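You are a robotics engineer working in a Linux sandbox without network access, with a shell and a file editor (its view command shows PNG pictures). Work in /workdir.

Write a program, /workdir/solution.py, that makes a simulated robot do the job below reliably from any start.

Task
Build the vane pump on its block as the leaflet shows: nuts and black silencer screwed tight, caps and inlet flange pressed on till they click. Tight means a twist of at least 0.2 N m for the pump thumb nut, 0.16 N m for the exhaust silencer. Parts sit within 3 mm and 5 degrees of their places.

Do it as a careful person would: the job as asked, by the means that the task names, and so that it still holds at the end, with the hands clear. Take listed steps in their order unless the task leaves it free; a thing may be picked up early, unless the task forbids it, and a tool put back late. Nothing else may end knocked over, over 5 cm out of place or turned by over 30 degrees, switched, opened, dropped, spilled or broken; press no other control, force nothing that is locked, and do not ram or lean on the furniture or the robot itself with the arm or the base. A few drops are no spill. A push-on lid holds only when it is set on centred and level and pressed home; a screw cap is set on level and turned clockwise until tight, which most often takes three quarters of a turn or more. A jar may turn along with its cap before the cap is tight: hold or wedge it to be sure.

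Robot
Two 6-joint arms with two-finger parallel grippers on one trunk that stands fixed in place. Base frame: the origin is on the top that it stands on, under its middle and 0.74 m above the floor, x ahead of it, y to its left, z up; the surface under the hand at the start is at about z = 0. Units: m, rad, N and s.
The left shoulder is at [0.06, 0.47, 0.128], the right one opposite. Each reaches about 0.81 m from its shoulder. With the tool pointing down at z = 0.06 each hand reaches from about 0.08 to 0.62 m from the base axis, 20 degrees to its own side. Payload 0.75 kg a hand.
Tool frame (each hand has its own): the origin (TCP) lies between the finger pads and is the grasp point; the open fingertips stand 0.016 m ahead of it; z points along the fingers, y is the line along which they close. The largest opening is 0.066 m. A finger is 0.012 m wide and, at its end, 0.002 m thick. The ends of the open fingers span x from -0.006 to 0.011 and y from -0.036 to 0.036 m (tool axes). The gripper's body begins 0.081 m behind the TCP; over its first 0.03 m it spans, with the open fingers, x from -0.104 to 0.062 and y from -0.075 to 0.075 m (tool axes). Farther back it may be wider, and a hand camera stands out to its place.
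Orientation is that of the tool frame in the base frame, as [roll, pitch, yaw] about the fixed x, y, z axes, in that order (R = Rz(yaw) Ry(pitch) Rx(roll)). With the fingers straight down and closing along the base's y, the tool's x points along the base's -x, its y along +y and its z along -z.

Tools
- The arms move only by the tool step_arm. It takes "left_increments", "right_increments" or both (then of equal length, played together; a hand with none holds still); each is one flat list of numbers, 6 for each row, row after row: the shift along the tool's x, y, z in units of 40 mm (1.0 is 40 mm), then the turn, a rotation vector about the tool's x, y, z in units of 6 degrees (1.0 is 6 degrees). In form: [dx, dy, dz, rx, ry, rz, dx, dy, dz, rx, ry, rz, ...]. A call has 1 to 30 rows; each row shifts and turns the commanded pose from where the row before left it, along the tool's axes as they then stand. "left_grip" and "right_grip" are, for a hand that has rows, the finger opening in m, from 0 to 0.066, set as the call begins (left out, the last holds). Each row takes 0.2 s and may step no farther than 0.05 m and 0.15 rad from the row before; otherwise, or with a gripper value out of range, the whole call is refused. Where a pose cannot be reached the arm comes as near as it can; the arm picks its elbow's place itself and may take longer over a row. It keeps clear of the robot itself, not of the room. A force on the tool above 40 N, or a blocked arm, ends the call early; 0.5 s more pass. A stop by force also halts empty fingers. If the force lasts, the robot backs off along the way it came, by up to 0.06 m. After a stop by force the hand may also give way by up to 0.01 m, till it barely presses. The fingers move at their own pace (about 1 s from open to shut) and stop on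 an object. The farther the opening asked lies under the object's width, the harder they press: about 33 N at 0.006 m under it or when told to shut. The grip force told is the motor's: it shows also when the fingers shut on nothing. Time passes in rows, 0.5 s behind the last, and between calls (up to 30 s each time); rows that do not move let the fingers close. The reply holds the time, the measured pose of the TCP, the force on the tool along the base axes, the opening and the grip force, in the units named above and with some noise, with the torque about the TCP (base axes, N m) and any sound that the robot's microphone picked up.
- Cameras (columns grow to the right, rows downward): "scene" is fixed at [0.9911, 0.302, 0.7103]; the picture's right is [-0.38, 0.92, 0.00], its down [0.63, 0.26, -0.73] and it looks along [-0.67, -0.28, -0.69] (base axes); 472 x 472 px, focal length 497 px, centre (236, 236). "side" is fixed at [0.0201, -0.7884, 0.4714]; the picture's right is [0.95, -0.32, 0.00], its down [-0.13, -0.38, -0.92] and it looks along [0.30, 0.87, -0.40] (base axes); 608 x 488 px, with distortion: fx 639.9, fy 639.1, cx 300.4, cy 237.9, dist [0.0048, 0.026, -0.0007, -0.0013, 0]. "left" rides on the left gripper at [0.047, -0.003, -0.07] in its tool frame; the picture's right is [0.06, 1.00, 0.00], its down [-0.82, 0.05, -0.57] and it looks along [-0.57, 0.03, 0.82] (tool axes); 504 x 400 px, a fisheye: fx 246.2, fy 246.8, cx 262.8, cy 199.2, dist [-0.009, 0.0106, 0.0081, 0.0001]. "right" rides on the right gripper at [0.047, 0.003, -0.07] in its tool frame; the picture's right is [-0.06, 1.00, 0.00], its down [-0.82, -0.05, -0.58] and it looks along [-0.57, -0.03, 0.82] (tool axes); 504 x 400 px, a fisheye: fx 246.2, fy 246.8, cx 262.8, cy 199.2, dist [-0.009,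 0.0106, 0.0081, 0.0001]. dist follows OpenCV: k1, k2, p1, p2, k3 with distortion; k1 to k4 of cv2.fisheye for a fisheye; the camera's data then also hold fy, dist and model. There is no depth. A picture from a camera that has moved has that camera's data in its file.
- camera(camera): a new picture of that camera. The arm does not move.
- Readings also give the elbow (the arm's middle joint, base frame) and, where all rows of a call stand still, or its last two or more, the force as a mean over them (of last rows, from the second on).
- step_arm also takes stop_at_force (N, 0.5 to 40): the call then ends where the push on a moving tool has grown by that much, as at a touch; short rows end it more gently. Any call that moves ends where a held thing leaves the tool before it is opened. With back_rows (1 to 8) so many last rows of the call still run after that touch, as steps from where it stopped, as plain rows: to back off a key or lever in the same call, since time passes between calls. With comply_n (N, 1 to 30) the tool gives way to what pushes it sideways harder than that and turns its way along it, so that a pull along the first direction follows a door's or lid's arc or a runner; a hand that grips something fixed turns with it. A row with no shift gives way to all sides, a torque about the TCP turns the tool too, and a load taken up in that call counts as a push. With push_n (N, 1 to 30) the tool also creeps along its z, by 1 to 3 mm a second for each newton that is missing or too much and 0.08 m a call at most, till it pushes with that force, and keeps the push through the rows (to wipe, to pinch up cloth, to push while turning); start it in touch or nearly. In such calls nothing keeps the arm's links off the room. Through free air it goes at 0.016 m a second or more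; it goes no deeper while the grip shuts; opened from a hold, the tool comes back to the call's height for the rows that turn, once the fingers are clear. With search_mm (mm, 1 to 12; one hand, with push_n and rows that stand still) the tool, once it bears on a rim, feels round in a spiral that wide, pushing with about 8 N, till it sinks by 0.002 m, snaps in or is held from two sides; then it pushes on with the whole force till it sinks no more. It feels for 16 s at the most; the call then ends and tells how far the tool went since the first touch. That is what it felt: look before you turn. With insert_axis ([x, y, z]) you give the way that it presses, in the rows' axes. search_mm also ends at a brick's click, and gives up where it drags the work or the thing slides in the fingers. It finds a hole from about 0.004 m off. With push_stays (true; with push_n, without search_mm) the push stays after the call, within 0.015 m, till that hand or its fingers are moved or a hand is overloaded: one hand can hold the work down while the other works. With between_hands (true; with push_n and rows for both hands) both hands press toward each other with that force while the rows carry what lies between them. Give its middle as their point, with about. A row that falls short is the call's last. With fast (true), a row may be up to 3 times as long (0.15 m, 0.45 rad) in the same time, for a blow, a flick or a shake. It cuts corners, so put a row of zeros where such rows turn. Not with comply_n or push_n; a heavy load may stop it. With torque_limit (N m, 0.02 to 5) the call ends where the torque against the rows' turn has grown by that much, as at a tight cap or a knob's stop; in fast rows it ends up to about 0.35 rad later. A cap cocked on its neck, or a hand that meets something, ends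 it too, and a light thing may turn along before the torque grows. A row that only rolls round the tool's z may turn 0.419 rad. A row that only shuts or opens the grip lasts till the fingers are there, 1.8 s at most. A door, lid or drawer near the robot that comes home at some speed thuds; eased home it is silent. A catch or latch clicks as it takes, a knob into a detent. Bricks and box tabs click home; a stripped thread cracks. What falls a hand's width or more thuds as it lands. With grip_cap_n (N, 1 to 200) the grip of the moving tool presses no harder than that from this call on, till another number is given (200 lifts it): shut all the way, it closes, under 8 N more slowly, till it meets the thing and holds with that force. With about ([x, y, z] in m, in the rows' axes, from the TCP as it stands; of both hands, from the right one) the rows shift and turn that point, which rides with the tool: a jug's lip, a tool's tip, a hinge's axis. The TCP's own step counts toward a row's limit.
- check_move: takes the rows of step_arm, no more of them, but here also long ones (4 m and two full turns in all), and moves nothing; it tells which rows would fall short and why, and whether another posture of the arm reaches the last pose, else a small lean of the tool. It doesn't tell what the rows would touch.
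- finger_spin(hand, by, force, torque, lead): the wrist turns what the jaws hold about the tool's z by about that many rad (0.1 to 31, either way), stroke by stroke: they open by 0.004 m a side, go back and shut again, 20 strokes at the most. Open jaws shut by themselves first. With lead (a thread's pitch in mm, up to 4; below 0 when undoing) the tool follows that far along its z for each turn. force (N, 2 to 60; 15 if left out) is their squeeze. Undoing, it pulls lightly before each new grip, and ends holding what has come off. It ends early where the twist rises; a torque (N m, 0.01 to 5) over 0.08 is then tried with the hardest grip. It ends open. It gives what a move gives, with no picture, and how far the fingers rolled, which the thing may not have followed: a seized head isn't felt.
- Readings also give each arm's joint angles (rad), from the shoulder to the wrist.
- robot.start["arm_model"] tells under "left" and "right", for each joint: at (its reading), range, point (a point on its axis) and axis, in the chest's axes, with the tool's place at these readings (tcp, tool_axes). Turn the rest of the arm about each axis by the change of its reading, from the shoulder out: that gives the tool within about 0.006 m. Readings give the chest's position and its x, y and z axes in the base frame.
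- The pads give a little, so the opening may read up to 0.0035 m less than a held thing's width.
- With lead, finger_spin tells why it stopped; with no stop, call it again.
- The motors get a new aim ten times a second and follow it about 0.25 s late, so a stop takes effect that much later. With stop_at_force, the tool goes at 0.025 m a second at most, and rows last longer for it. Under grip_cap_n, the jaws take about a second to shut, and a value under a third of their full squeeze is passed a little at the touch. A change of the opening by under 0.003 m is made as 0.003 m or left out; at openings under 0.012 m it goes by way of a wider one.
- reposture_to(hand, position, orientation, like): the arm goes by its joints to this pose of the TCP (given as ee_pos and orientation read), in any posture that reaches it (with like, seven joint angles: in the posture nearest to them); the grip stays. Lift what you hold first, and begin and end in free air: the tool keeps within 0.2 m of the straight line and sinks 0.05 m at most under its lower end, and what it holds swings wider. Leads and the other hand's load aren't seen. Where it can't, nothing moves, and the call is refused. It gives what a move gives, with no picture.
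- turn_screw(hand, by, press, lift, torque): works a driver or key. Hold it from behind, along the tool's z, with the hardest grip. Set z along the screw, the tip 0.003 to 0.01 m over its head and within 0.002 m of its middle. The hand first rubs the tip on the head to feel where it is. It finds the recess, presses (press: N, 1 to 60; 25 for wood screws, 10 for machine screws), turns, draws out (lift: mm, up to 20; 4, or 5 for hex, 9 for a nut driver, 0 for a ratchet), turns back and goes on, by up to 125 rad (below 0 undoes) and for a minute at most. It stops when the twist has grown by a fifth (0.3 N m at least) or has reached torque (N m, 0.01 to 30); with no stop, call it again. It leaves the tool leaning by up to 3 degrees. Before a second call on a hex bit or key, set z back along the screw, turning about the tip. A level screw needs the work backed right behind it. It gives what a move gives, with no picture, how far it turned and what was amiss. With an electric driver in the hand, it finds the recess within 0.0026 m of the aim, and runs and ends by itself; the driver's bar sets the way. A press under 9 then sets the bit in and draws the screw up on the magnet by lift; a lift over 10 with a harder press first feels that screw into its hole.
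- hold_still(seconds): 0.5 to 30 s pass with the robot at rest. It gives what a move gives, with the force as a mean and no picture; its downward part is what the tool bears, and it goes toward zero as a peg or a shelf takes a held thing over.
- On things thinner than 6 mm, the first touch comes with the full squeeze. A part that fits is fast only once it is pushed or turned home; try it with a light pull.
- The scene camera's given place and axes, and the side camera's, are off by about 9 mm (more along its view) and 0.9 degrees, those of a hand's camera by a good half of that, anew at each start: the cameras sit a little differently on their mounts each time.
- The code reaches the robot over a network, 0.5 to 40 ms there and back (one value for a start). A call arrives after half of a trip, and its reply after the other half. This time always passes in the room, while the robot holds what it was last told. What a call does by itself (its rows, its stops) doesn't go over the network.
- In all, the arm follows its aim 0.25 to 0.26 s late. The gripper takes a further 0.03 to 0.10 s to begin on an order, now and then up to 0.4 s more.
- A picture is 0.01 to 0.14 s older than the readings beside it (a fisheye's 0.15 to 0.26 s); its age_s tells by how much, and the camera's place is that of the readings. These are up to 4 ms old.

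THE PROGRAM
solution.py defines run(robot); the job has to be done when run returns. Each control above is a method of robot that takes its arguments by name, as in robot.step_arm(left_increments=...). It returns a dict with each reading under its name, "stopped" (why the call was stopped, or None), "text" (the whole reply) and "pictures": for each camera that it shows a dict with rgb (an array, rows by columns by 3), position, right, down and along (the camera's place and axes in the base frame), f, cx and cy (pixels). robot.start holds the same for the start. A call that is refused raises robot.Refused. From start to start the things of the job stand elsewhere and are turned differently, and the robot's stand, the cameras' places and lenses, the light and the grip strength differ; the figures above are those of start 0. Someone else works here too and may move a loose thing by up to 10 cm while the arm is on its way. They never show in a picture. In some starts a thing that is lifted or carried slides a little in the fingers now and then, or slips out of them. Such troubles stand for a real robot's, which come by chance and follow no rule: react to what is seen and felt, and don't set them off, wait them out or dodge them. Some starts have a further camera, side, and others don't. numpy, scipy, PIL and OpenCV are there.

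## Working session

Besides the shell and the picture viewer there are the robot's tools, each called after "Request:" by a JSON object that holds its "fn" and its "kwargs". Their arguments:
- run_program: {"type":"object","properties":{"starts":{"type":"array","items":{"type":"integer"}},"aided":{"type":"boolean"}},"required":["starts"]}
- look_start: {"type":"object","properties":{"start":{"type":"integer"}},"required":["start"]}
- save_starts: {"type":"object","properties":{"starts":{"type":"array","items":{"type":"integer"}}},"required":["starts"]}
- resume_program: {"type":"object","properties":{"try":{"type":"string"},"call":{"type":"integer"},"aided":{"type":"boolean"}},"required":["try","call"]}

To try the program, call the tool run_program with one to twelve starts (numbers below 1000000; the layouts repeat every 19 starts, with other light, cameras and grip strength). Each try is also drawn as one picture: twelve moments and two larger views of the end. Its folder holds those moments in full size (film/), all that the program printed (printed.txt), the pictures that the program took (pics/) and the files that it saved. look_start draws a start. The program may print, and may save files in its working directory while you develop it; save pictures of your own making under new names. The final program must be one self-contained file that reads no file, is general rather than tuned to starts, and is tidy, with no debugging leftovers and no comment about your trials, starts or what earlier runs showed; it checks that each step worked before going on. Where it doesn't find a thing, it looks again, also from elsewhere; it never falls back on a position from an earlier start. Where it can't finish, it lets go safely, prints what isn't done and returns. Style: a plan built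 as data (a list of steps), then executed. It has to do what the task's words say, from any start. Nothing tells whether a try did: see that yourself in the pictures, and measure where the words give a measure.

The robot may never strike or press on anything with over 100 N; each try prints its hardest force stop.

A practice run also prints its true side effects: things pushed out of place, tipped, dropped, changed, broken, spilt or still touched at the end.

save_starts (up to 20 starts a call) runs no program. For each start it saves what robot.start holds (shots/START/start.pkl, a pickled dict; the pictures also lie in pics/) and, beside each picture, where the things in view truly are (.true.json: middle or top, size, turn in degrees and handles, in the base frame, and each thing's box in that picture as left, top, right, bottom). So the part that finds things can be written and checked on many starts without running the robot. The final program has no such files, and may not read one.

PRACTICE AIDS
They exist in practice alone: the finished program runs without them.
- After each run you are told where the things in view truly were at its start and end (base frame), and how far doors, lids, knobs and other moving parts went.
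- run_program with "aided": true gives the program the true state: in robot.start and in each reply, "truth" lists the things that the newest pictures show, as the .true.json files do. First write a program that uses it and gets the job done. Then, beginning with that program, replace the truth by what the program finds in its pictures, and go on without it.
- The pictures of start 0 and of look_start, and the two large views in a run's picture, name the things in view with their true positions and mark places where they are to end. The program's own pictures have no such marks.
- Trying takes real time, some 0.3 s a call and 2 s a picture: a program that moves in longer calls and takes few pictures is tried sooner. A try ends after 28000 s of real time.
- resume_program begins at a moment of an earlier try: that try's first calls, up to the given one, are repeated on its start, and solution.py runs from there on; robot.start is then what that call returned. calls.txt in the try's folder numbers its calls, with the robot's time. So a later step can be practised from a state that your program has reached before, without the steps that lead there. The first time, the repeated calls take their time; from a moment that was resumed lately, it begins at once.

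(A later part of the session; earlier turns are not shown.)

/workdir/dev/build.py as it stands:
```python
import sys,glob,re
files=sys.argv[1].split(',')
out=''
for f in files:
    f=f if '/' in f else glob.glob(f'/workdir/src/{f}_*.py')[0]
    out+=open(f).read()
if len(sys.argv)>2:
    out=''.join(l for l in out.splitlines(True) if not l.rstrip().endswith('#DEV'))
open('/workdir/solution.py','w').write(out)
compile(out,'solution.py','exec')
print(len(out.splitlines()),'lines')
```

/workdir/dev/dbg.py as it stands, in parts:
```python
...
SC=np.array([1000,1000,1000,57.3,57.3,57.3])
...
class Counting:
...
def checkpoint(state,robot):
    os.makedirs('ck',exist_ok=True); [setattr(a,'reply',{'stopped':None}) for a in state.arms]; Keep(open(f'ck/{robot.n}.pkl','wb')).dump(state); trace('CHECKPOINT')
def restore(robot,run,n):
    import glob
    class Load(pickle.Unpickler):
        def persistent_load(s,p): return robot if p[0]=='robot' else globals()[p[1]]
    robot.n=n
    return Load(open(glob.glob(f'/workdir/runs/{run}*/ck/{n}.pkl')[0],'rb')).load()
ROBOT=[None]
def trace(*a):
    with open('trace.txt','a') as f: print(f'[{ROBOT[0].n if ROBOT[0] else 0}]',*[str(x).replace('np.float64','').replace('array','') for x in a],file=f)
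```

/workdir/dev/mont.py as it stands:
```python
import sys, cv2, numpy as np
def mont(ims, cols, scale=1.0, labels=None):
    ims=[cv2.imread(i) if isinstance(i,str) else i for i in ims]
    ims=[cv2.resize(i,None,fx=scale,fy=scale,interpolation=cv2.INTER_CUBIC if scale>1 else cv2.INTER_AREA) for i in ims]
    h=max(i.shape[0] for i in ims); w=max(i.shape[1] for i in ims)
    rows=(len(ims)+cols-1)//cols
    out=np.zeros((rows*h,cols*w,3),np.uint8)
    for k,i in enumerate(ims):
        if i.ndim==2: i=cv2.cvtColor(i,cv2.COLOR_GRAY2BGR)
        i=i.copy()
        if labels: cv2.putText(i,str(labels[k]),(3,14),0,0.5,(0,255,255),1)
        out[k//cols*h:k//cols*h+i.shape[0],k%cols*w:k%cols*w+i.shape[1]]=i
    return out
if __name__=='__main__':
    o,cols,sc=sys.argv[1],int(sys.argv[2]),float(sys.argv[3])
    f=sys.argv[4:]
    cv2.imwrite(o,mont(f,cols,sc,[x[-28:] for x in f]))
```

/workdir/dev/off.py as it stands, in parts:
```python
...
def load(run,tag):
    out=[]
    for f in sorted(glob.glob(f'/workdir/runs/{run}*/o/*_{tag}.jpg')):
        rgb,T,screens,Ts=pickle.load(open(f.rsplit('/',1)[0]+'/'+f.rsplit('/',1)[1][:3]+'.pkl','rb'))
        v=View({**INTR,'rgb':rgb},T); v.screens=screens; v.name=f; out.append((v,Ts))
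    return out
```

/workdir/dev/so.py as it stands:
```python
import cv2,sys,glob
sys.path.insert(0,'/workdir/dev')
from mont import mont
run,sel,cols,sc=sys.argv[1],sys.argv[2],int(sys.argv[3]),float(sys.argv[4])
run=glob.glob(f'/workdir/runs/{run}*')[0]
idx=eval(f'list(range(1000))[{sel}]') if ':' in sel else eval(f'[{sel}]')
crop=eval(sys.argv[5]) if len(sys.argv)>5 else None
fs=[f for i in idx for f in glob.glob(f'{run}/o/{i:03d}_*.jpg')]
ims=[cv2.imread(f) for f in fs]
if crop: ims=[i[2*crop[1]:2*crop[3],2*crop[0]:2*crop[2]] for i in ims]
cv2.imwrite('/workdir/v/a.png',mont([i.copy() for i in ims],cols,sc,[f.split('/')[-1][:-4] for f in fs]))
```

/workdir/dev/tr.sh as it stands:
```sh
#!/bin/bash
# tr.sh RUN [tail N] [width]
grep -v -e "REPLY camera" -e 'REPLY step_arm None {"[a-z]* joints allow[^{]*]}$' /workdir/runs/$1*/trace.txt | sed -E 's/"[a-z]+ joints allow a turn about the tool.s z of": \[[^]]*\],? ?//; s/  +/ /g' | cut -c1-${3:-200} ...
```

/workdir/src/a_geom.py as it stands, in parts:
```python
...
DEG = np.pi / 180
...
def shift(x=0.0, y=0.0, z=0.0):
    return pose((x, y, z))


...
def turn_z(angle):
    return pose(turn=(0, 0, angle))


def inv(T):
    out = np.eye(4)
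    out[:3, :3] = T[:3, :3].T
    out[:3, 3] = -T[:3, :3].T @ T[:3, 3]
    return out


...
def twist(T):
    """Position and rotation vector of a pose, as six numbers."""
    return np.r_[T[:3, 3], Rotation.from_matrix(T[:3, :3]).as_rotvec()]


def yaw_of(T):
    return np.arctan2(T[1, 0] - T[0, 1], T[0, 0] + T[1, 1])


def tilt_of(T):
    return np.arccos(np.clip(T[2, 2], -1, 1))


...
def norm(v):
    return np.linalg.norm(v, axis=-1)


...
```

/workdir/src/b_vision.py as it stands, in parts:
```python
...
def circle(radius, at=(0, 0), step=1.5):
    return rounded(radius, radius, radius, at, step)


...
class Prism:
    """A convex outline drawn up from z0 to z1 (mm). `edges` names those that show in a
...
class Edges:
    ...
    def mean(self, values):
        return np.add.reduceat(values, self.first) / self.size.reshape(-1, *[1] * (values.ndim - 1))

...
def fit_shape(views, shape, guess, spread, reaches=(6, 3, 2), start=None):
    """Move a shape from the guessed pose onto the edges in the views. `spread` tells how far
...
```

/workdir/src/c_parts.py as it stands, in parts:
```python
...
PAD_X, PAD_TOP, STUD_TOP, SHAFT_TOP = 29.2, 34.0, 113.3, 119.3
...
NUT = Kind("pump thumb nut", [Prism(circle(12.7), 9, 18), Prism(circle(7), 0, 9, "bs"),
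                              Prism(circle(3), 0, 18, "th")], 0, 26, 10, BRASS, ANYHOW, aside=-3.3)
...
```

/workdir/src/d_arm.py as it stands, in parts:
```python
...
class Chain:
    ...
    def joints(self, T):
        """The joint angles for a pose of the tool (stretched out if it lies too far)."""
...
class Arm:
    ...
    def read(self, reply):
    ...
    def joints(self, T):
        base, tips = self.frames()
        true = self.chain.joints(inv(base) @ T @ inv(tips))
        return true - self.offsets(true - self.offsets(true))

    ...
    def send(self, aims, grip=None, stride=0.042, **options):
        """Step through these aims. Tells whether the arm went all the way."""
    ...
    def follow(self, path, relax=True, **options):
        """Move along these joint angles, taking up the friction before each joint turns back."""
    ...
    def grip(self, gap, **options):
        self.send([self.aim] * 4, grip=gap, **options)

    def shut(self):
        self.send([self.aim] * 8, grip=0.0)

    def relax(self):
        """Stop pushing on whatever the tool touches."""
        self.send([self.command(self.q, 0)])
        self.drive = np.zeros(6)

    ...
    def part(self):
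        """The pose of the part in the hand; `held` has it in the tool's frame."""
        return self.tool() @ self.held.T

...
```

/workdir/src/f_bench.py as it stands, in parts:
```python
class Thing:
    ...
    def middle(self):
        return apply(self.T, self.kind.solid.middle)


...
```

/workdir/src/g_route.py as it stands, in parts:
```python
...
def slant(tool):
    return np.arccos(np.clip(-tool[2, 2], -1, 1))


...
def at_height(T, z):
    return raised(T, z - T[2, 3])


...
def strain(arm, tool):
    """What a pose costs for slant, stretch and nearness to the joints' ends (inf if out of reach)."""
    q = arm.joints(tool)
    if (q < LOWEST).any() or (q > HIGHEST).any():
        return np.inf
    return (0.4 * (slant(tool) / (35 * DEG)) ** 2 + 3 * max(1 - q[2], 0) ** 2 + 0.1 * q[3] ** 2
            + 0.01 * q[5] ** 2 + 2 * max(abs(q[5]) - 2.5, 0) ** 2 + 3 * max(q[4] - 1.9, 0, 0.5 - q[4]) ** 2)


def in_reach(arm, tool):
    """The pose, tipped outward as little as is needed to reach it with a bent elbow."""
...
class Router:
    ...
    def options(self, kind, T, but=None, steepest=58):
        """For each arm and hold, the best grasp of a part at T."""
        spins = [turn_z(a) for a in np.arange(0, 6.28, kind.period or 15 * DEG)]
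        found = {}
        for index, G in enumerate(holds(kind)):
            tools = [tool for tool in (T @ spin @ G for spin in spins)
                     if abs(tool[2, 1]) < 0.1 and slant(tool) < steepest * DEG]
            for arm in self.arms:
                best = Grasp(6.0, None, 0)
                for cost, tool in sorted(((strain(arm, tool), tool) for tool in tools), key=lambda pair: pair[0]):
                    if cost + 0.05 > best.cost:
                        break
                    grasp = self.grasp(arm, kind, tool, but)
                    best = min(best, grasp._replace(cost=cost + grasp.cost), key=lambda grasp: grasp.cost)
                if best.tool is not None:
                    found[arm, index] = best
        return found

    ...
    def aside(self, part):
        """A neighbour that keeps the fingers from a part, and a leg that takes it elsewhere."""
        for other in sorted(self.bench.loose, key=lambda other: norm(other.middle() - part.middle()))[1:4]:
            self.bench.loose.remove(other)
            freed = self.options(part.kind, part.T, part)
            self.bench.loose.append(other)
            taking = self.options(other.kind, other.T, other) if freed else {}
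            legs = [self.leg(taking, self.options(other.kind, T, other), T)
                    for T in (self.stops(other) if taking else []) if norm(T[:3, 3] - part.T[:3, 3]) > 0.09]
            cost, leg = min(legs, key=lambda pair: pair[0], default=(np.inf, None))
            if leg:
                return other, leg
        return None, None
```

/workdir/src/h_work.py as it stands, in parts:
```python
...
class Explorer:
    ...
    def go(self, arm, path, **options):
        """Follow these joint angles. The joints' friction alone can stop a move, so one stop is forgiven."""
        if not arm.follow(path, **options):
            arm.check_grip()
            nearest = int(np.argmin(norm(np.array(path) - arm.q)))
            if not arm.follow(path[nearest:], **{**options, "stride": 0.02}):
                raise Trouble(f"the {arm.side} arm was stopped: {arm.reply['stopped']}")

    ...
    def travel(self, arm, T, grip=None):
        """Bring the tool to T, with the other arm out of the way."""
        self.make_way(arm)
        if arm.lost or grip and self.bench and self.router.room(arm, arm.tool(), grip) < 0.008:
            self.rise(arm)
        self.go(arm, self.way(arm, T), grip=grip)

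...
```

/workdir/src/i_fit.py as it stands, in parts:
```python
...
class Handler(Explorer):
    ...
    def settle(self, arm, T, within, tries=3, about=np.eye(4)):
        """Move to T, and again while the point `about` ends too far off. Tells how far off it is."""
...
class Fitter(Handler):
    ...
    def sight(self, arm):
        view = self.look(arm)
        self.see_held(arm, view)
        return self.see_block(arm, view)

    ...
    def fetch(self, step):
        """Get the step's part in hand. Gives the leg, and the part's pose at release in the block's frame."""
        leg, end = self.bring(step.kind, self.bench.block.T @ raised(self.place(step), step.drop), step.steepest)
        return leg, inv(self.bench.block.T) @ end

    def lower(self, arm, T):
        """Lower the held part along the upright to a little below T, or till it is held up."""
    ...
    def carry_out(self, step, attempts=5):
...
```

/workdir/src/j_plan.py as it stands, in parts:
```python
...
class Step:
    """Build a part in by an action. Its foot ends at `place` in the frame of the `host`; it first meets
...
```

Request:
{"fn": "resume_program", "kwargs": {"try": "024_start0", "call": 395, "aided": true}}

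```text
start 0: the program crashed; ended at 1117 s after 176 calls; force stops 0; side effects: none; picture: runs/027_start0/film.png
truly, at the start (base frame, m): tall rotor middle [0.231, 0.293, 0.015], turned -158.0 degrees; tall stator middle [0.141, 0.097, 0.015], turned -82.0 degrees; dividing plate middle [0.441, 0.218, 0.005], turned 93.0 degrees; short rotor middle [0.236, -0.108, 0.01], turned -94.0 degrees; short stator middle [0.48, -0.156, 0.01], turned -164.0 degrees; end plate middle [0.288, -0.252, 0.006], turned 28.0 degrees; brown vane middle [0.24, 0.104, 0.019], turned -90.0 degrees; brown vane middle [0.24, 0.068, 0.019], turned -90.0 degrees; black vane middle [0.24, 0.032, 0.014], turned -90.0 degrees; black vane middle [0.24, -0.004, 0.014], turned -90.0 degrees; pump thumb nut middle [0.388, -0.211, 0.009], turned -166.0 degrees; pump thumb nut middle [0.321, -0.16, 0.009], turned -79.0 degrees; shaft cap middle [0.41, -0.283, 0.009], turned -96.0 degrees; inlet flange middle [0.264, 0.212, 0.015], turned 2.0 degrees; ballast cap middle [0.643, 0.255, 0.009], turned 42.0 degrees; exhaust silencer middle [0.521, -0.073, 0.016], turned 153.0 degrees
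truly, at the end (base frame, m): tall stator middle [0.39, 0.05, 0.049], turned -90.0 degrees; dividing plate middle [0.39, 0.05, 0.069], turned -90.0 degrees; short stator middle [0.391, 0.05, 0.084], turned -90.0 degrees; end plate middle [0.39, 0.051, 0.1], turned -90.0 degrees; pump thumb nut middle [0.215, -0.161, 0.009], turned -136.0 degrees; pump thumb nut middle [0.321, -0.16, 0.009], turned -79.0 degrees; shaft cap middle [0.41, -0.283, 0.009], turned -96.0 degrees; inlet flange middle [0.264, 0.212, 0.015], turned 2.0 degrees; ballast cap middle [0.643, 0.255, 0.009], turned 42.0 degrees; exhaust silencer middle [0.521, -0.073, 0.016], turned 153.0 degrees
Traceback (most recent call last):
  File "solution.py", line 1629, in carry_out
    return step.action(self, step)
           ~~~~~~~~~~~^^^^^^^^^^^^
  File "solution.py", line 1712, in go_nut
    leg,place=F.fetch(s); arm=leg.arm; entry=s.entry
              ~~~~~~~^^^
  File "solution.py", line 1545, in fetch
    leg, end = self.bring(step.kind, self.bench.block.T @ raised(self.place(step), step.drop), step.steepest)
               ~~~~~~~~~~^^^^^^^^^^^^^^^^^^^^^^^^^^^^^^^^^^^^^^^^^^^^^^^^^^^^^^^^^^^^^^^^^^^^^^^^^^^^^^^^^^^^
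  File "solution.py", line 1518, in bring
    raise Trouble(f"the {kind.name} couldn't be brought")
<run_path>.Trouble: the pump thumb nut couldn't be brought

During handling of the above exception, another exception occurred:

Traceback (most recent call last):
  File "solution.py", line 1727, in run
    F.carry_out(Step(go_nut,NUT,(PAD_X,-42,106),STUD_TOP,drop=5,steepest=1))
    ~~~~~~~~~~~^^^^^^^^^^^^^^^^^^^^^^^^^^^^^^^^^^^^^^^^^^^^^^^^^^^^^^^^^^^^^
  File "solution.py", line 1632, in carry_out
    self.recover(step)
    ~~~~~~~~~~~~^^^^^^
  File "solution.py", line 1624, in recover
    self.rise(arm)
    ~~~~~~~~~^^^^^
  File "solution.py", line 1275, in rise
    path = column(arm, arm.tool(), at_height(arm.tool(), CRUISE - 0.01))
  File "solution.py", line 1092, in column
    heights = np.linspace(T[2, 3], top[2, 3], int((top[2, 3] - T[2, 3]) / 0.03) + 2)[1:]
              ~~~~~~~~~~~^^^^^^^^^^^^^^^^^^^^^^^^^^^^^^^^^^^^^^^^^^^^^^^^^^^^^^^^^^^
ValueError: Number of samples, -1, must be non-negative.
```

```bash
cd /workdir && dev/tr.sh 027 70 500 | grep -v -e "^....*settle" | tail -50
```

```text
[395] route pump thumb nut ['right 0/0 (0.1,0.1) [ 0.22 -0.16]']
[400] refit pump thumb nut 0.81 0.99 [ 0.29 0.51 0.18 0. -0. 0. ] 1
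[402] refit pump thumb nut 0.83 0.99 [ 0.43 0.29 0.22 -0.03 -0. -0. ] 2
[409] held 24.3 [(12.8), (13.6)] 0.8 0.66 [ 0.44 0.51 -0.41 0.07 1.44 -0.01] 3
[411] held 24.1 [(13.1), (13.4)] 0.77 0.66 [-0.1 0.03 -0.03 -0.01 0.22 -0.01] 4
[417] route pump thumb nut ['right 0/0 (0.1,0.1) [ 0.22 -0.16]']
[421] refit pump thumb nut 0.8 0.98 [ 0.6 -0.23 0.55 -0. -0.01 -0. ] 5
[423] refit pump thumb nut 0.78 0.99 [ 0.06 -0.04 0.32 -0. 0.04 0. ] 6
[428] held 24.1 [(11.6), (13.4)] 0.79 0.66 [ 0.55 0.29 -1.01 -0.25 1.83 0. ] 7
[430] held 24.1 [(15.0), (15.1)] 0.79 0.72 [-0.01 -0.03 0.02 0.01 0.05 0.01] 8
[436] route pump thumb nut ['right 0/0 (0.1,0.1) [ 0.22 -0.16]']
[440] refit pump thumb nut 0.81 0.98 [ 0.09 -0.22 0.26 -0.01 -0. -0. ] 9
[442] refit pump thumb nut 0.81 0.99 [-0.06 0.19 1.14 -0.05 0.05 0. ] 10
[447] held 24.1 [(11.9), (13.8)] 0.81 0.66 [ 0.27 -0.01 -0.58 -0.08 2.01 0. ] 11
[449] held 24.1 [(13.2), (13.4)] 0.78 0.66 [ 0. 0.03 -0.02 0.02 0.07 -0.01] 12
[455] route pump thumb nut ['right 0/0 (0.1,0.1) [ 0.22 -0.16]']
[459] refit pump thumb nut 0.81 0.99 [ 0.53 -0.11 0.2 0.01 0.01 0. ] 13
[461] refit pump thumb nut 0.82 0.99 [-0.04 0.21 1.06 -0.03 0.06 -0. ] 14
[466] held 24.1 [(12.6), (14.0)] 0.82 0.66 [ 0.88 0.66 -0.71 -0.11 1.91 -0.01] 15
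[468] held 24.1 [(13.1), (13.3)] 0.77 0.66 [-0.02 -0.01 -0. -0. 0.09 -0.01] 16
[474] route pump thumb nut ['right 0/0 (0.1,0.1) [ 0.22 -0.16]']
[478] refit pump thumb nut 0.82 0.99 [ 1.82 -0.12 0.73 0.01 0.01 0. ] 17
[480] refit pump thumb nut 0.82 0.98 [-0.59 0.81 0.8 -0.02 0. -0. ] 18
[485] held 24.3 [(12.0), (14.0)] 0.83 0.66 [ 1.39 0.34 -0.4 -0.02 1.8 -0.01] 19
[487] held 24.3 [(13.2), (13.3)] 0.78 0.66 [ 0.01 0.01 -0.01 0. 0.04 -0.01] 20
[493] route pump thumb nut ['right 0/0 (0.1,0.1) [ 0.22 -0.16]']
[497] refit pump thumb nut 0.82 0.98 [ 0.01 -0.37 0.21 0. -0.01 -0. ] 21
[499] refit pump thumb nut 0.83 0.99 [ 0.14 -0.03 0.94 -0.02 0.04 0. ] 22
[504] held 24.1 [(11.7), (13.3)] 0.79 0.66 [ 0.45 0.09 -0.86 -0.03 1.98 -0.01] 23
[506] held 24.1 [(12.5), (12.5)] 0.73 0.66 [ 0.01 0.02 -0.02 0.02 0.06 -0.01] 24
[512] route pump thumb nut ['right 0/0 (0.1,0.1) [ 0.22 -0.16]']
[516] refit pump thumb nut 0.84 0.99 [ 0.3 -0.3 0.12 0. -0.01 -0. ] 25
[518] refit pump thumb nut 0.82 0.99 [-0.05 0.16 0.76 -0.03 0.03 0. ] 26
[523] held 24.1 [(11.9), (13.5)] 0.79 0.66 [ 0.26 0.09 -1.19 -0.04 2.04 -0. ] 27
[525] held 24.1 [(13.0), (13.0)] 0.76 0.66 [ 0.01 0.01 -0.02 0.01 0.07 -0.01] 28
[531] route pump thumb nut ['right 0/0 (0.1,0.1) [ 0.22 -0.16]']
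[535] refit pump thumb nut 0.81 0.99 [ 0.59 -0.37 0.27 0.01 0.01 0. ] 29
[537] refit pump thumb nut 0.81 0.99 [-0.27 0.42 0.84 -0. 0.05 -0. ] 30
[544] held 24.1 [(11.6), (13.7)] 0.81 0.66 [ 0.99 0.1 -0.06 0.03 1.92 -0.01] 31
[546] held 24.1 [(13.4), (13.4)] 0.79 0.66 [-0.01 -0.03 -0.01 -0.02 0.07 -0. ] 32
[552] route pump thumb nut ['right 0/0 (0.1,0.1) [ 0.22 -0.16]']
[556] refit pump thumb nut 0.8 0.99 [ 0.52 0.29 -0.01 0.01 0. 0. ] 33
[558] refit pump thumb nut 0.82 0.98 [ 0.09 -0.07 1.07 -0.03 0.03 -0. ] 34
[563] held 24.3 [(11.8), (14.3)] 0.84 0.66 [ 1.07 0.76 -0.88 -0.21 1.94 -0. ] 35
[565] held 24.3 [(14.5), (14.8)] 0.85 0.66 [-0. 0.02 -0.02 0.03 0.12 -0.01] 36
[571] TROUBLE the pump thumb nut couldn't be brought
```

```bash
cd /workdir && python3 - <<'E'
def sub(f,a,b,n=1):
    s=open(f).read(); assert s.count(a)>=1,(f,a); open(f,'w').write(s.replace(a,b))
f='src/g_route.py'
sub(f,"""    heights = np.linspace(T[2, 3], top[2, 3], int((top[2, 3] - T[2, 3]) / 0.03) + 2)[1:]
    return [arm.joints(in_reach(arm, at_height(T, z))) for z in heights] if top[2, 3] > T[2, 3] else []
""","""    heights = np.linspace(T[2, 3], top[2, 3], int(abs(top[2, 3] - T[2, 3]) / 0.03) + 2)[1:]
    return [arm.joints(in_reach(arm, at_height(T, z))) for z in heights if z > T[2, 3]]
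""")
sub(f,"""                for cost, tool in sorted(((strain(arm, tool), tool) for tool in tools), key=lambda pair: pair[0]):
""","""                costs = [strain(arm, tool) + 0.4 * (slant(tool) / (steepest * DEG)) ** 2 for tool in tools]
                for cost, tool in sorted(zip(costs, tools), key=lambda pair: pair[0]):
""")
sub(f,"0.4 * (slant(tool) / (35 * DEG)) ** 2 + 3","0.3 * (slant(tool) / (35 * DEG)) ** 2 + 3")
sub(f,"""        for other in sorted(self.bench.loose, key=lambda other: norm(other.middle() - part.middle()))[1:4]:
""","""        neighbours = sorted(self.bench.loose, key=lambda other: norm(other.middle() - part.middle()))[1:4]
        for other in neighbours if not self.options(part.kind, part.T, part) else ():
""")
E
cat > dev/y2.py <<'E'

def swung(T, centre, angle, sink=0.0):
    return shift(*centre[:2], -sink) @ turn_z(angle) @ shift(*-centre[:2]) @ T
def go_nut(F,s):
    robot=F.robot
    leg,place=F.fetch(s); arm=leg.arm; entry=s.entry
    F.travel(arm, in_reach(arm, F.bench.block.T @ at_height(place, entry + 0.016) @ inv(arm.held.T)))
    block, hover = F.sight(arm), entry + 0.005
    F.settle(arm, block @ at_height(place, hover) @ inv(arm.held.T), 0.001, 2, arm.held.T)
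    aim=F.sight(arm)
    F.settle(arm, aim @ at_height(place, hover) @ inv(arm.held.T), 0.0008, 2, arm.held.T)
    F.lower(arm,aim@at_height(place,0.109))
    block=F.sight(arm); trace('AT',twist(inv(block)@arm.part())*SC,arm.q)
    F.arm=arm; F.blk=block; F.pl=place; checkpoint(F,robot)
    strokes(F,14)
def strokes(F,n,half=45):
    arm,block,place=F.arm,F.blk,F.pl; robot=F.robot
    now=inv(block)@arm.part()
    tool=block@at_height(place,now[2,3])@inv(arm.held.T); c=(block@at_height(place,now[2,3]))[:3,3]; a0=0; sink=0
    for k in range(n):
        ok=arm.follow([arm.joints(swung(tool,c,a*DEG,sink+0.004)) for a in np.linspace(a0,-half,10)[1:]],relax=False,torque_limit=0.35)
        r=arm.reply; tq=np.array(r[arm.side+'_torque'])
        trace('turned',ok,round(yaw_of(arm.tool()@inv(tool))/DEG,1),'lag',(arm.aim-arm.q)*1000,'tz',round(tq@arm.tool()[:3,2],3),'F',arm.force,'gap',arm.gap)
        b=F.sight(arm); p=inv(b)@arm.part(); trace('   nut',twist(inv(at_height(place,0.106))@p)*SC); sink=now[2,3]-p[2,3]
        if not ok: break
        arm.relax(); arm.grip(0.036)
        F.go(arm,[arm.joints(swung(tool,c,a*DEG,sink)) for a in np.linspace(-half,half,10)[1:]]); a0=half
        arm.held.T=inv(arm.tool())@b@at_height(place,p[2,3])@turn_z(half*DEG)
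        arm.shut()
    checkpoint(F,robot)
def run(robot):
    robot=ROBOT[0]=Counting(robot); F=restore(robot,'024_start0',395)
    F.carry_out(Step(go_nut,NUT,(PAD_X,-42,106),STUD_TOP,drop=5,steepest=16),2)
E
python3 dev/build.py a,b,c,d,e,f,g,h,i,j,dev/dbg.py,dev/y2.py
```

```text
1743 lines
```

Request:
{"fn": "resume_program", "kwargs": {"try": "024_start0", "call": 395, "aided": true}}

```text
start 0: the program ran to its end; ended at 1018 s after 107 calls; force stops 0; side effects: vane nut is still touched; picture: runs/028_start0/film.png
truly, at the start (base frame, m): tall rotor middle [0.231, 0.293, 0.015], turned -158.0 degrees; tall stator middle [0.141, 0.097, 0.015], turned -82.0 degrees; dividing plate middle [0.441, 0.218, 0.005], turned 93.0 degrees; short rotor middle [0.236, -0.108, 0.01], turned -94.0 degrees; short stator middle [0.48, -0.156, 0.01], turned -164.0 degrees; end plate middle [0.288, -0.252, 0.006], turned 28.0 degrees; brown vane middle [0.24, 0.104, 0.019], turned -90.0 degrees; brown vane middle [0.24, 0.068, 0.019], turned -90.0 degrees; black vane middle [0.24, 0.032, 0.014], turned -90.0 degrees; black vane middle [0.24, -0.004, 0.014], turned -90.0 degrees; pump thumb nut middle [0.388, -0.211, 0.009], turned -166.0 degrees; pump thumb nut middle [0.321, -0.16, 0.009], turned -79.0 degrees; shaft cap middle [0.41, -0.283, 0.009], turned -96.0 degrees; inlet flange middle [0.264, 0.212, 0.015], turned 2.0 degrees; ballast cap middle [0.643, 0.255, 0.009], turned 42.0 degrees; exhaust silencer middle [0.521, -0.073, 0.016], turned 153.0 degrees
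truly, at the end (base frame, m): tall stator middle [0.39, 0.05, 0.049], turned -90.0 degrees; dividing plate middle [0.39, 0.05, 0.069], turned -90.0 degrees; short stator middle [0.391, 0.05, 0.084], turned -90.0 degrees; end plate middle [0.39, 0.05, 0.1], turned -91.0 degrees; pump thumb nut middle [0.388, -0.211, 0.009], turned -166.0 degrees; pump thumb nut middle [0.39, 0.008, 0.117], turned 150.0 degrees; shaft cap middle [0.41, -0.283, 0.009], turned -96.0 degrees; inlet flange middle [0.264, 0.212, 0.015], turned 2.0 degrees; ballast cap middle [0.643, 0.255, 0.009], turned 42.0 degrees; exhaust silencer middle [0.521, -0.073, 0.016], turned 153.0 degrees; pump leaflet middle [0.682, 0.012, 0.133], turned -90.0 degrees
```

```bash
cd /workdir && dev/tr.sh 028 200 300 | grep -v -e "^....*settle" -e refit -e "] block" -e "] held" | tail -50
```

```text
[395] route pump thumb nut ['right 8/8 (0.1,0.6) [0.39 0.01]']
[417] lower 105 [-0.33 -0.51 7.06] [13.7 21.1 8.8]
[418] AT [ 28.26 -43.29 112.96 -1.75 1.39 15.12] [ 0.97 0.73 0.77 -0.02 1.46 -0.16]
[418] CHECKPOINT
[419] turned True -44.9 lag [ 1.59 -3.89 -11.04 -1.72 -2.28 4.96] tz -0.033 F [-15.8 -26. -2.5] gap 0.0248
[420] nut [ -2.57 0.45 5.56 -0.26 0.6 -44.57]
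[425] turned True -44.6 lag [ 2.8 -3.29 -13.6 -1.03 4.84 10.46] tz -0.043 F [-13.9 -23.5 1.2] gap 0.0246
[426] nut [ -2.91 0.74 5.1 -0.6 1.72 -44.5 ]
[431] turned True -44.5 lag [ 3.28 -1.97 -24.33 -3.04 14.95 10.32] tz -0.118 F [-11.2 -22. -0.3] gap 0.0244
[432] nut [ -2.44 0.55 4.59 -0.24 0.95 -44.7 ]
[437] turned True -44.9 lag [ 2.07 -5.11 -16.74 -1.42 7.98 4.89] tz -0.052 F [-11.6 -21.2 0.1] gap 0.0243
[438] nut [ -3.31 0.57 4.35 -0.41 1.17 -44.94]
[443] turned True -44.9 lag [ 2.94 -5.32 -15.22 -4.43 5.73 6.4 ] tz -0.051 F [-11.6 -22.2 -0.3] gap 0.0244
[444] nut [ -2.73 0.44 4.07 -0.38 1.41 -44.85]
[449] turned True -44.5 lag [ 3.3 -5.52 -11.7 -8.26 -1.82 14.4 ] tz -0.094 F [-14.1 -23.7 -0.7] gap 0.0241
[450] nut [ -2.17 0.42 3.98 -0.22 0.62 -44.27]
[455] turned True -44.8 lag [ 0. -3.48 -29.75 -1.24 12.77 4.09] tz -0.04 F [-12.5 -21.8 -0.5] gap 0.024
[456] nut [ -2.52 0.74 4.29 -0.25 0.19 -44.78]
[461] turned True -44.8 lag [ -0.46 7.97 -20.39 2.28 5.88 4.74] tz -0.069 F [-13.4 -22.1 0.6] gap 0.0243
[462] nut [ -3.6 1.08 4.06 -0.55 1.75 -45.04]
[467] turned True -44.8 lag [ 0.87 -5.14 -17.05 -3.46 1.23 7.05] tz -0.035 F [-12.6 -22.8 0.9] gap 0.0241
[468] nut [ -2.58 0.37 3.64 -0.42 0.61 -44.88]
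[473] turned True -44.5 lag [ 1.37 -6.44 -29.06 -5.66 10.9 11.74] tz -0.067 F [-13.1 -22.5 -1.8] gap 0.0238
[474] nut [ -1.9 0.75 3.44 -0.14 0.22 -44.33]
[479] turned True -44.7 lag [ 0.27 2.33 -22.28 -0.38 5.7 9.32] tz -0.125 F [-11.3 -21.1 0.5] gap 0.0243
[480] nut [ -3. 0.65 2.78 -0.45 1.53 -45.1 ]
[485] turned True -44.8 lag [ -0.45 1.54 -21.34 2.16 4.99 6.14] tz -0.069 F [-12.1 -22.6 0.6] gap 0.0243
[486] nut [ -2.52 0.71 2.49 0.01 0.23 -44.59]
[491] turned True -44.6 lag [ 0.05 8.98 -34.74 -0.39 17.13 8.89] tz -0.081 F [-10.9 -19.9 0.9] gap 0.0243
[492] nut [ -2.68 0.53 2.41 -0.28 1.69 -44.66]
[497] turned True -44.7 lag [ -1.59 6.58 -33.43 4.07 15.34 5.72] tz -0.081 F [-11. -19.6 -0.5] gap 0.0243
[498] nut [ -2.71 0.61 2.18 -0.53 1.51 -44.85]
[502] CHECKPOINT
```

```bash
cd /workdir && dev/tr.sh 028 200 300 | sed -n '8,30p' | cut -c1-170; python3 dev/so.py 028_start0 8,9,12,13 2 0.7
```

```text
[413] settle [ 0.07 -0.62 2.65]
[414] held 24.8 [(15.2), (15.4)] 0.76 0.74 [ 0.01 -0.04 0.01 -0.01 0.14 -0.01] 6
[414] block 0.76 96 [-0.15 -0.41 -1.22 -0.18 0.14 -0.1 ] 7
[416] settle [-0.33 -0.52 -3.14]
[417] lower 105 [-0.33 -0.51 7.06] [13.7 21.1 8.8]
[418] held 24.8 [(12.9), (15.4)] 0.77 0.72 [ 0.15 -0.02 -0.06 -0.07 2.6 0.02] 8
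[418] block 0.77 97 [ 0.16 -0.12 -0.9 -0.05 0.06 -0.06] 9
[418] AT [ 28.26 -43.29 112.96 -1.75 1.39 15.12] [ 0.97 0.73 0.77 -0.02 1.46 -0.16]
[418] CHECKPOINT
[419] turned True -44.9 lag [ 1.59 -3.89 -11.04 -1.72 -2.28 4.96] tz -0.033 F [-15.8 -26. -2.5] gap 0.0248
[420] held 24.8 [(12.4), (14.5)] 0.62 0.72 [-0.21 0.01 0.06 0.01 0.53 -0. ] 10
[420] block 0.4 30 [ 2.25 -0.08 0.29 0.02 -0.08 -0.42] 11
[420] nut [ -2.57 0.45 5.56 -0.26 0.6 -44.57]
[425] turned True -44.6 lag [ 2.8 -3.29 -13.6 -1.03 4.84 10.46] tz -0.043 F [-13.9 -23.5 1.2] gap 0.0246
[426] held 24.6 [(11.5), (14.3)] 0.68 0.75 [ 0.36 2.04 -0.44 -0.16 2.16 0.03] 12
[426] block 0.36 25 [ 2.31 -0.36 0.22 -0.01 -0.07 -0.5 ] 13
[426] nut [ -2.91 0.74 5.1 -0.6 1.72 -44.5 ]
[431] turned True -44.5 lag [ 3.28 -1.97 -24.33 -3.04 14.95 10.32] tz -0.118 F [-11.2 -22. -0.3] gap 0.0244
[432] held 24.4 [(9.4), (13.4)] 0.67 0.71 [-0.53 1.26 -2.02 -0.13 1.18 0.01] 14
[432] block 0.41 28 [ 2.08 -0.15 0.72 0.05 -0.06 -0.42] 15
[432] nut [ -2.44 0.55 4.59 -0.24 0.95 -44.7 ]
[437] turned True -44.9 lag [ 2.07 -5.11 -16.74 -1.42 7.98 4.89] tz -0.052 F [-11.6 -21.2 0.1] gap 0.0243
[438] held 24.3 [(5.1), (14.0)] 0.7 0.71 [-1.28 2.01 -2.82 0.02 1.22 -0.01] 16
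```

View /workdir/v/a.png

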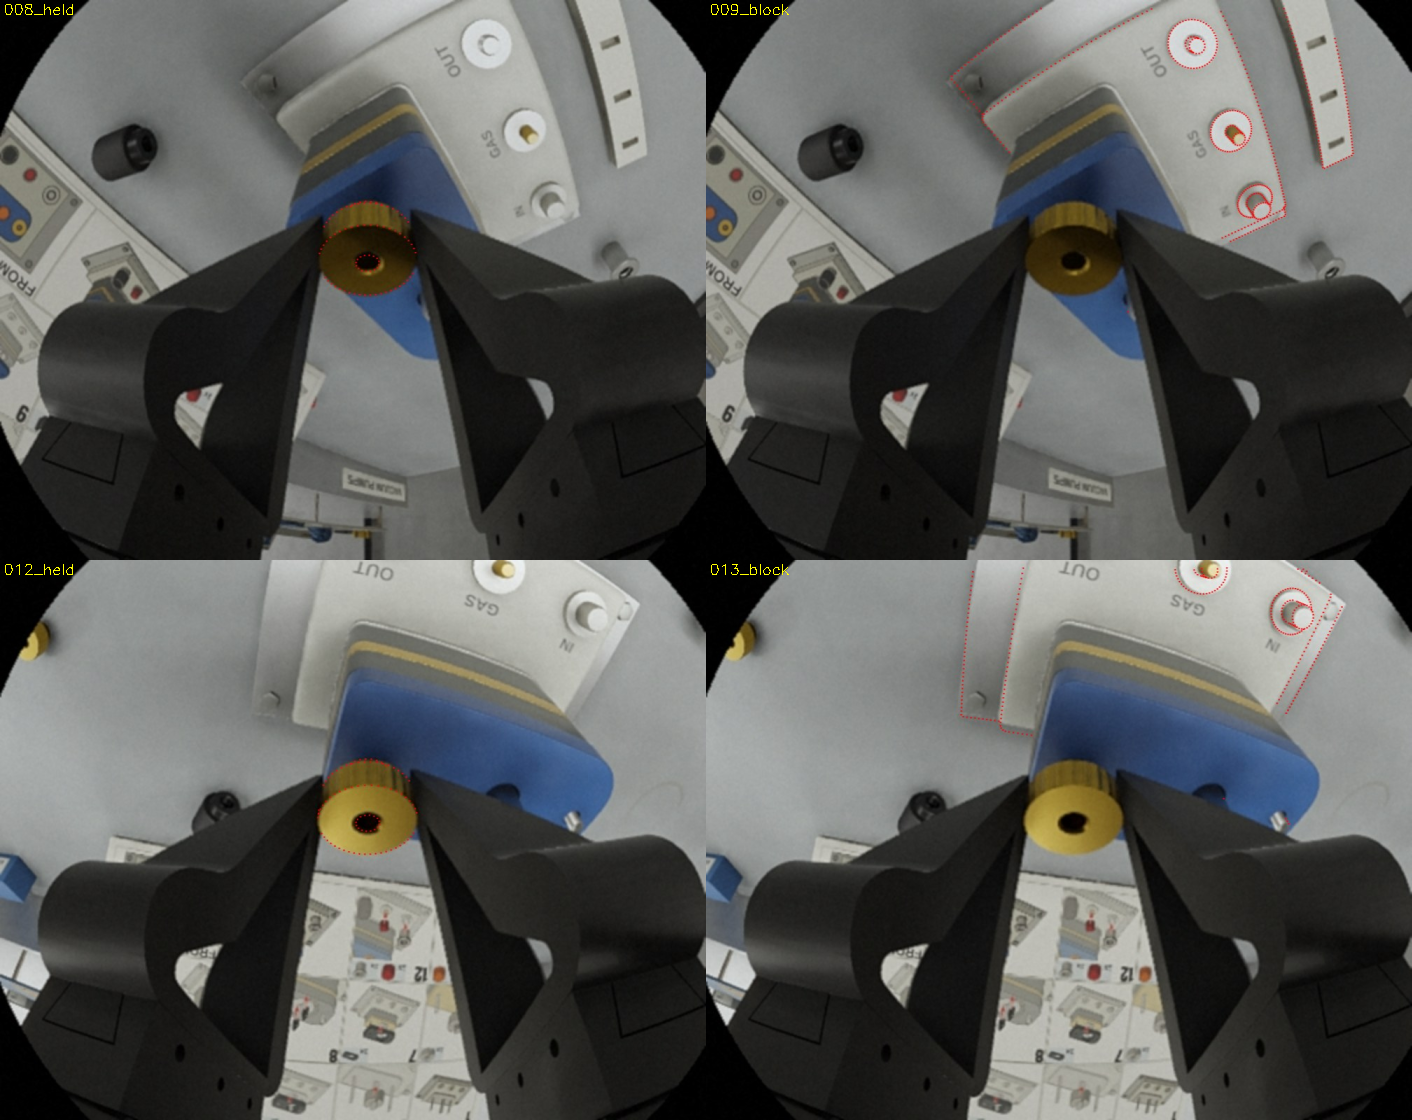

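```bash
cd /workdir && cat dev/off.py; python3 - <<'E'
s=open('/workdir/dev/y2.py').read()
s=s.replace("def strokes(F,n,half=45):","def strokes(F,n,half=45,a0=0):").replace("; a0=0; sink=0","; sink=0")
s=s[:s.index('def run(robot)')]+'''def run(robot):
    robot=ROBOT[0]=Counting(robot); F=restore(robot,'028_start0',502)
    strokes(F,14,45,45); arm=F.arm
    for k in range(16):
        T=arm.chain.tool(arm.aim); arm.send([arm.aim+np.r_[0,0,0,0,0,0.008*arm.chain.sign]]*3); r=arm.reply
        trace('more',(arm.aim-arm.q)*1000,round(arm.q[5],4),round(np.array(r[arm.side+'_torque'])@arm.tool()[:3,2],3))
'''
open('/workdir/dev/y2.py','w').write(s)
E
python3 dev/build.py a,b,c,d,e,f,g,h,i,j,dev/dbg.py,dev/y2.py
```

```text
import glob
for f in sorted(glob.glob('/workdir/src/[a-y]_*.py'))+['/workdir/dev/tools.py']: exec(open(f).read())
SC=np.array([1000,1000,1000,57.3,57.3,57.3])
INTR=dict(f=246.2,fy=246.8,cx=262.8,cy=199.2,dist=[-0.009,0.0106,0.0081,0.0001])
def load(run,tag):
    out=[]
    for f in sorted(glob.glob(f'/workdir/runs/{run}*/o/*_{tag}.jpg')):
        rgb,T,screens,Ts=pickle.load(open(f.rsplit('/',1)[0]+'/'+f.rsplit('/',1)[1][:3]+'.pkl','rb'))
        v=View({**INTR,'rgb':rgb},T); v.screens=screens; v.name=f; out.append((v,Ts))
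    return out
1746 lines
```

Request:
{"fn": "resume_program", "kwargs": {"try": "028_start0", "call": 502, "aided": true}}

```text
start 0: the program ran to its end; ended at 1202 s after 78 calls; force stops 1, the hardest at 40 N; side effects: vane nut is still touched; picture: runs/029_start0/film.png
truly, at the start (base frame, m): tall rotor middle [0.231, 0.293, 0.015], turned -158.0 degrees; tall stator middle [0.141, 0.097, 0.015], turned -82.0 degrees; dividing plate middle [0.441, 0.218, 0.005], turned 93.0 degrees; short rotor middle [0.236, -0.108, 0.01], turned -94.0 degrees; short stator middle [0.48, -0.156, 0.01], turned -164.0 degrees; end plate middle [0.288, -0.252, 0.006], turned 28.0 degrees; brown vane middle [0.24, 0.104, 0.019], turned -90.0 degrees; brown vane middle [0.24, 0.068, 0.019], turned -90.0 degrees; black vane middle [0.24, 0.032, 0.014], turned -90.0 degrees; black vane middle [0.24, -0.004, 0.014], turned -90.0 degrees; pump thumb nut middle [0.388, -0.211, 0.009], turned -166.0 degrees; pump thumb nut middle [0.321, -0.16, 0.009], turned -79.0 degrees; shaft cap middle [0.41, -0.283, 0.009], turned -96.0 degrees; inlet flange middle [0.264, 0.212, 0.015], turned 2.0 degrees; ballast cap middle [0.643, 0.255, 0.009], turned 42.0 degrees; exhaust silencer middle [0.521, -0.073, 0.016], turned 153.0 degrees
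truly, at the end (base frame, m): tall stator middle [0.39, 0.05, 0.049], turned -90.0 degrees; dividing plate middle [0.39, 0.05, 0.069], turned -90.0 degrees; short stator middle [0.391, 0.05, 0.084], turned -90.0 degrees; end plate middle [0.39, 0.05, 0.1], turned -91.0 degrees; pump thumb nut middle [0.388, -0.211, 0.009], turned -166.0 degrees; pump thumb nut middle [0.39, 0.008, 0.115], turned -9.0 degrees; shaft cap middle [0.41, -0.283, 0.009], turned -96.0 degrees; inlet flange middle [0.264, 0.212, 0.015], turned 2.0 degrees; ballast cap middle [0.643, 0.255, 0.009], turned 42.0 degrees; exhaust silencer middle [0.521, -0.073, 0.016], turned 153.0 degrees; pump leaflet middle [0.682, 0.012, 0.133], turned -90.0 degrees
```

```bash
cd /workdir && dev/tr.sh 029 200 300 | grep -v -e "^....*settle" -e refit -e "] block" -e "] held" | tail -40
```

```text
[552] nut [ -3.94 0.62 0.63 -1.25 2.41 -44.84]
[557] turned True -44.9 lag [ 4.87 19.15 -52.7 -3.05 17.64 9.1 ] tz -0.079 F [ -8.6 -14.2 0.4] gap 0.0246
[558] nut [ -2.69 0.01 -0.59 -0.16 0.31 -45.1 ]
[563] REPLY step_arm stopped in row 14 (right hand): the force on the tool passed its limit at 40 N (the readings are from after the stop); the commanded pose is now the measured one {'stops so far': '1, the hardest at 40 N', 'stopped in row 14 (right hand)': 'the force on the tool passed its limit 
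[563] STOP stopped in row 14 (right hand): the force on the tool passed its limit [10.4 17. 9.3] [ 0.98 0.68 0.9 -0.05 1.39 -0.05]
[563] turned False -6.1 lag [0. 0. 0. 0. 0. 0.] tz 0.244 F [10.4 17. 9.3] gap 0.0213
[564] nut [-1.71 -1.41 2.07 -2.17 1.85 -7.86]
[564] CHECKPOINT
[565] REPLY step_arm None {'stops so far': '1, the hardest at 40 N'}
[565] more [ 0.91 0.63 -1.13 -1.92 1.04 19.05] -0.0599 0.17
[566] REPLY step_arm None {'stops so far': '1, the hardest at 40 N'}
[566] more [ 1.52 0.42 -0.67 -3.7 0.61 26.03] -0.0588 -0.004
[567] REPLY step_arm None {'stops so far': '1, the hardest at 40 N'}
[567] more [ 2.02 -1.83 3.64 -5.2 -3.68 32.04] -0.0569 -0.036
[568] REPLY step_arm None {'stops so far': '1, the hardest at 40 N'}
[568] more [ 1.14 -1.68 3.37 -3.48 -4.02 30. ] -0.0468 -0.101
[569] REPLY step_arm None {'stops so far': '1, the hardest at 40 N'}
[569] more [ 1.6 0.43 -0.85 -4.93 -0.48 28.67] -0.0375 -0.108
[570] REPLY step_arm None {'stops so far': '1, the hardest at 40 N'}
[570] more [ 1.84 0.31 -0.59 -5.64 -0.73 35.08] -0.0359 -0.11
[571] REPLY step_arm None {'stops so far': '1, the hardest at 40 N'}
[571] more [ 1.38 2.05 -3.9 -4.7 2.28 31.46] -0.0243 -0.074
[572] REPLY step_arm None {'stops so far': '1, the hardest at 40 N'}
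[572] more [ 0.82 2.23 -3.82 -3.64 1.18 22. ] -0.0068 -0.018
[573] REPLY step_arm None {'stops so far': '1, the hardest at 40 N'}
[573] more [ 0.72 2.27 -3.86 -3.77 0.94 25. ] -0.0018 0.027
[574] REPLY step_arm None {'stops so far': '1, the hardest at 40 N'}
[574] more [ 0.33 1.99 -3.36 -2.65 0.42 26.52] 0.0047 -0.05
[575] REPLY step_arm None {'stops so far': '1, the hardest at 40 N'}
[575] more [ 0.73 2.14 -3.57 -4.23 0.37 32.25] 0.0069 -0.083
[576] REPLY step_arm None {'stops so far': '1, the hardest at 40 N'}
[576] more [ 0.97 2.54 -4.56 -5.08 0.67 33.73] 0.0135 -0.136
[577] REPLY step_arm None {'stops so far': '1, the hardest at 40 N'}
[577] more [ 0.52 2.23 -3.67 -3.79 -0.25 34.19] 0.021 -0.114
[578] REPLY step_arm None {'stops so far': '1, the hardest at 40 N'}
[578] more [ 0.86 2.37 -4.19 -5.18 0.01 38.82] 0.0244 -0.169
[579] REPLY step_arm None {'stops so far': '1, the hardest at 40 N'}
[579] more [ 0.91 2.68 -4.69 -5.48 -0.19 37.07] 0.0341 -0.256
[580] REPLY step_arm None {'stops so far': '1, the hardest at 40 N'}
[580] more [ 0.69 3.01 -5.17 -6.54 -0.85 22.4 ] 0.0568 -0.008
```

```bash
cd /workdir && dev/tr.sh 029 200 150 | grep -v -e "^....*settle" -e refit -e "] block" -e REPLY -e more | head -34; python3 dev/so.py 029_start0 17,19,21 3 0.7 "(130,60,400,300)"
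```

```text
[503] turned True -45.1 lag [ 1.1 9.49 -34.78 0.65 7.13 3.35] tz -0.031 F [-13.4 -25.7 -0.2] gap 0.0243
[504] held 24.3 [(11.0), (13.0)] 0.61 0.65 [ 0.09 1.75 0.09 0.09 0.44 -0.02] 1
[504] nut [ -2.56 0.47 1.89 -0.17 0.36 -44.69]
[509] turned True -45.2 lag [ 0.29 10.41 -28.55 1.13 0.07 3.06] tz -0.078 F [-10. -18. 2.3] gap 0.0243
[510] held 24.3 [(9.8), (13.5)] 0.71 0.67 [-0.42 4.85 0.61 0.04 2.33 -0.01] 3
[510] nut [ -1.87 0.07 2.71 -0.67 2. -45.37]
[515] turned True -44.9 lag [ -0.57 16.59 -40.08 3.43 10.11 4.53] tz -0.09 F [-13. -23.3 -1.1] gap 0.0243
[516] held 24.3 [(10.0), (12.4)] 0.69 0.65 [ 0.09 2.37 0.98 0.03 1.69 -0.01] 5
[516] nut [ -3.46 0.44 1.49 -0.63 1.45 -44.59]
[521] turned True -45.1 lag [ 0.67 10.57 -34.2 -3.18 1.45 3.49] tz -0.082 F [-13.7 -23.1 0. ] gap 0.0241
[522] held 24.1 [(13.3), (14.1)] 0.67 0.69 [-0.07 4.28 0.04 -0.11 0.36 0.03] 7
[522] nut [ -2.61 0.29 1.03 -0.45 0.68 -45.27]
[527] turned True -45.3 lag [ 0.72 11.76 -29.36 -2.26 -3.84 2.22] tz -0.023 F [-16.5 -27. -0.3] gap 0.0241
[528] held 24.1 [(10.9), (13.7)] 0.72 0.67 [-0.06 3.91 0.21 0.01 1.33 0.01] 9
[528] nut [ -3.25 0.22 1.17 -0.86 1.52 -45.12]
[533] turned True -45.2 lag [ 1.99 5.27 -27.26 -3.46 -5.18 3.28] tz 0.005 F [-15. -27.3 -0.6] gap 0.0241
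[534] held 24.1 [(10.9), (13.4)] 0.67 0.69 [ 0.47 3.74 -0.57 -0.29 1.27 0.07] 11
[534] nut [ -2.89 0.37 1.27 -0.91 1.27 -45.1 ]
[539] turned True -45.0 lag [ 1.9 18.43 -47.58 -4.17 11.29 5.26] tz -0.058 F [-15.5 -25.4 -0.9] gap 0.0241
[540] held 24.1 [(12.0), (14.2)] 0.66 0.63 [-0.11 3.91 0.06 0. 0.54 0.01] 13
[540] nut [ -3.15 0.27 0.89 -0.45 0.74 -45.07]
[545] turned True -45.1 lag [ 3.6 15.63 -43.29 -5.96 6.31 5.12] tz -0.018 F [-15.7 -26.7 0.1] gap 0.0241
[546] held 24.1 [(11.4), (13.2)] 0.63 0.63 [ 0.44 3.66 0.32 -0.19 0.49 0.06] 15
[546] nut [ -2.46 0.39 0.03 -0.36 0.65 -44.94]
[551] turned True -44.9 lag [ 4.22 13.06 -39.67 -5.23 3.56 9.64] tz -0.036 F [-17.1 -26.6 -0.2] gap 0.0241
[552] held 24.1 [(11.1), (13.6)] 0.75 0.62 [ 0.84 4.1 -1.13 -0.23 2.36 0.06] 17
[552] nut [ -3.94 0.62 0.63 -1.25 2.41 -44.84]
[557] turned True -44.9 lag [ 4.87 19.15 -52.7 -3.05 17.64 9.1 ] tz -0.079 F [ -8.6 -14.2 0.4] gap 0.0246
[558] held 24.6 [(12.1), (13.8)] 0.64 0.67 [-0.41 3.62 -0.37 -0.23 0.35 0.08] 19
[558] nut [ -2.69 0.01 -0.59 -0.16 0.31 -45.1 ]
[563] STOP stopped in row 14 (right hand): the force on the tool passed its limit [10.4 17. 9.3] [ 0.98 0.68 0.9 -0.05 1.39 -0.05]
[563] turned False -6.1 lag [0. 0. 0. 0. 0. 0.] tz 0.244 F [10.4 17. 9.3] gap 0.0213
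[564] held 21.3 [(3.6), (11.3)] 0.63 0.62 [-6.65 3.72 -2.07 -0.29 0.77 0.09] 21
[564] nut [-1.71 -1.41 2.07 -2.17 1.85 -7.86]
```

View /workdir/v/a.png

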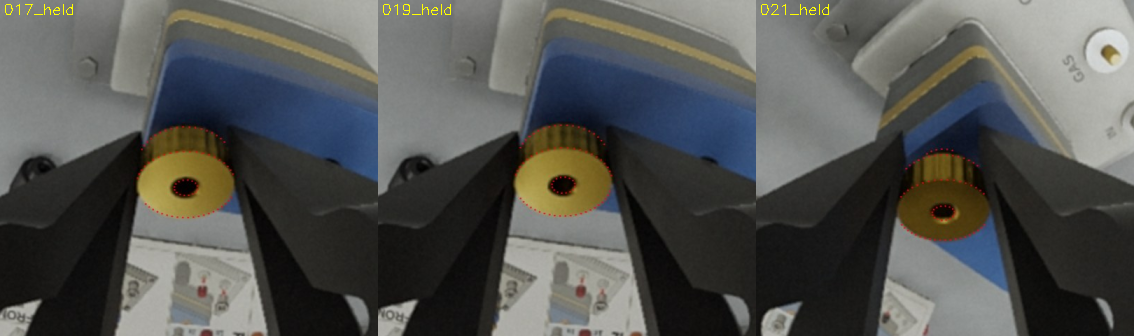

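```bash
cd /workdir && cat > /tmp/n.py <<'E'
exec(open('/workdir/dev/off.py').read())
D=load('027_start0','refit')[1::2][:5]+load('027_start0','held')[::3][:4]+load('028_start0','held')[2:6]
def shape(R,h0,rh,rn): return [Prism(circle(R), h0, 18), Prism(circle(rn), 0, h0, "bs"),Prism(circle(rh), 0, 18, "th")]
def ev(*p):
    out=[]
    for v,Ts in D:
        f=fit_shape([v],shape(*p),Ts[0],[.002,.002,.002,.03,.03,.001],(4,3,2,2)); out.append((f.score,tilt_of(f.T)/DEG))
    return np.mean(out,0).round(3)
for rh in (2.6,3,3.3,3.6,3.9,4.2): print('rh',rh,ev(12.7,9,rh,7))
for h0 in (7,8,8.5,9,9.5,10): print('h0',h0,ev(12.7,h0,3.5,7))
for R in (12.4,12.7,13): print('R',R,ev(R,9,3.5,7))
E
python3 /tmp/n.py; python3 - <<'E'
import json,glob
for t in json.load(open('/workdir/shots/100/pics/'+sorted(x for x in __import__('os').listdir('/workdir/shots/100/pics') if 'true' in x and 'scene' in x)[0])):
    print({k:v for k,v in t.items() if k!='box'}) if any(w in str(t) for w in ('nut','cap','flange','silencer')) else 0
E
```

```text
rh 2.6 [0.752 1.048]
rh 3 [0.787 0.931]
rh 3.3 [0.775 0.893]
rh 3.6 [0.772 0.96 ]
rh 3.9 [0.8   0.982]
rh 4.2 [0.814 1.057]
h0 7 [0.74  0.763]
h0 8 [0.809 0.738]
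h0 8.5 [0.809 0.801]
h0 9 [0.777 0.95 ]
h0 9.5 [0.729 1.1  ]
h0 10 [0.69  1.201]
R 12.4 [0.775 0.66 ]
R 12.7 [0.777 0.95 ]
R 13 [0.755 1.349]Traceback (most recent call last):
  File "<stdin>", line 2, in <module>
FileNotFoundError: [Errno 2] No such file or directory: '/workdir/shots/100/pics'
```

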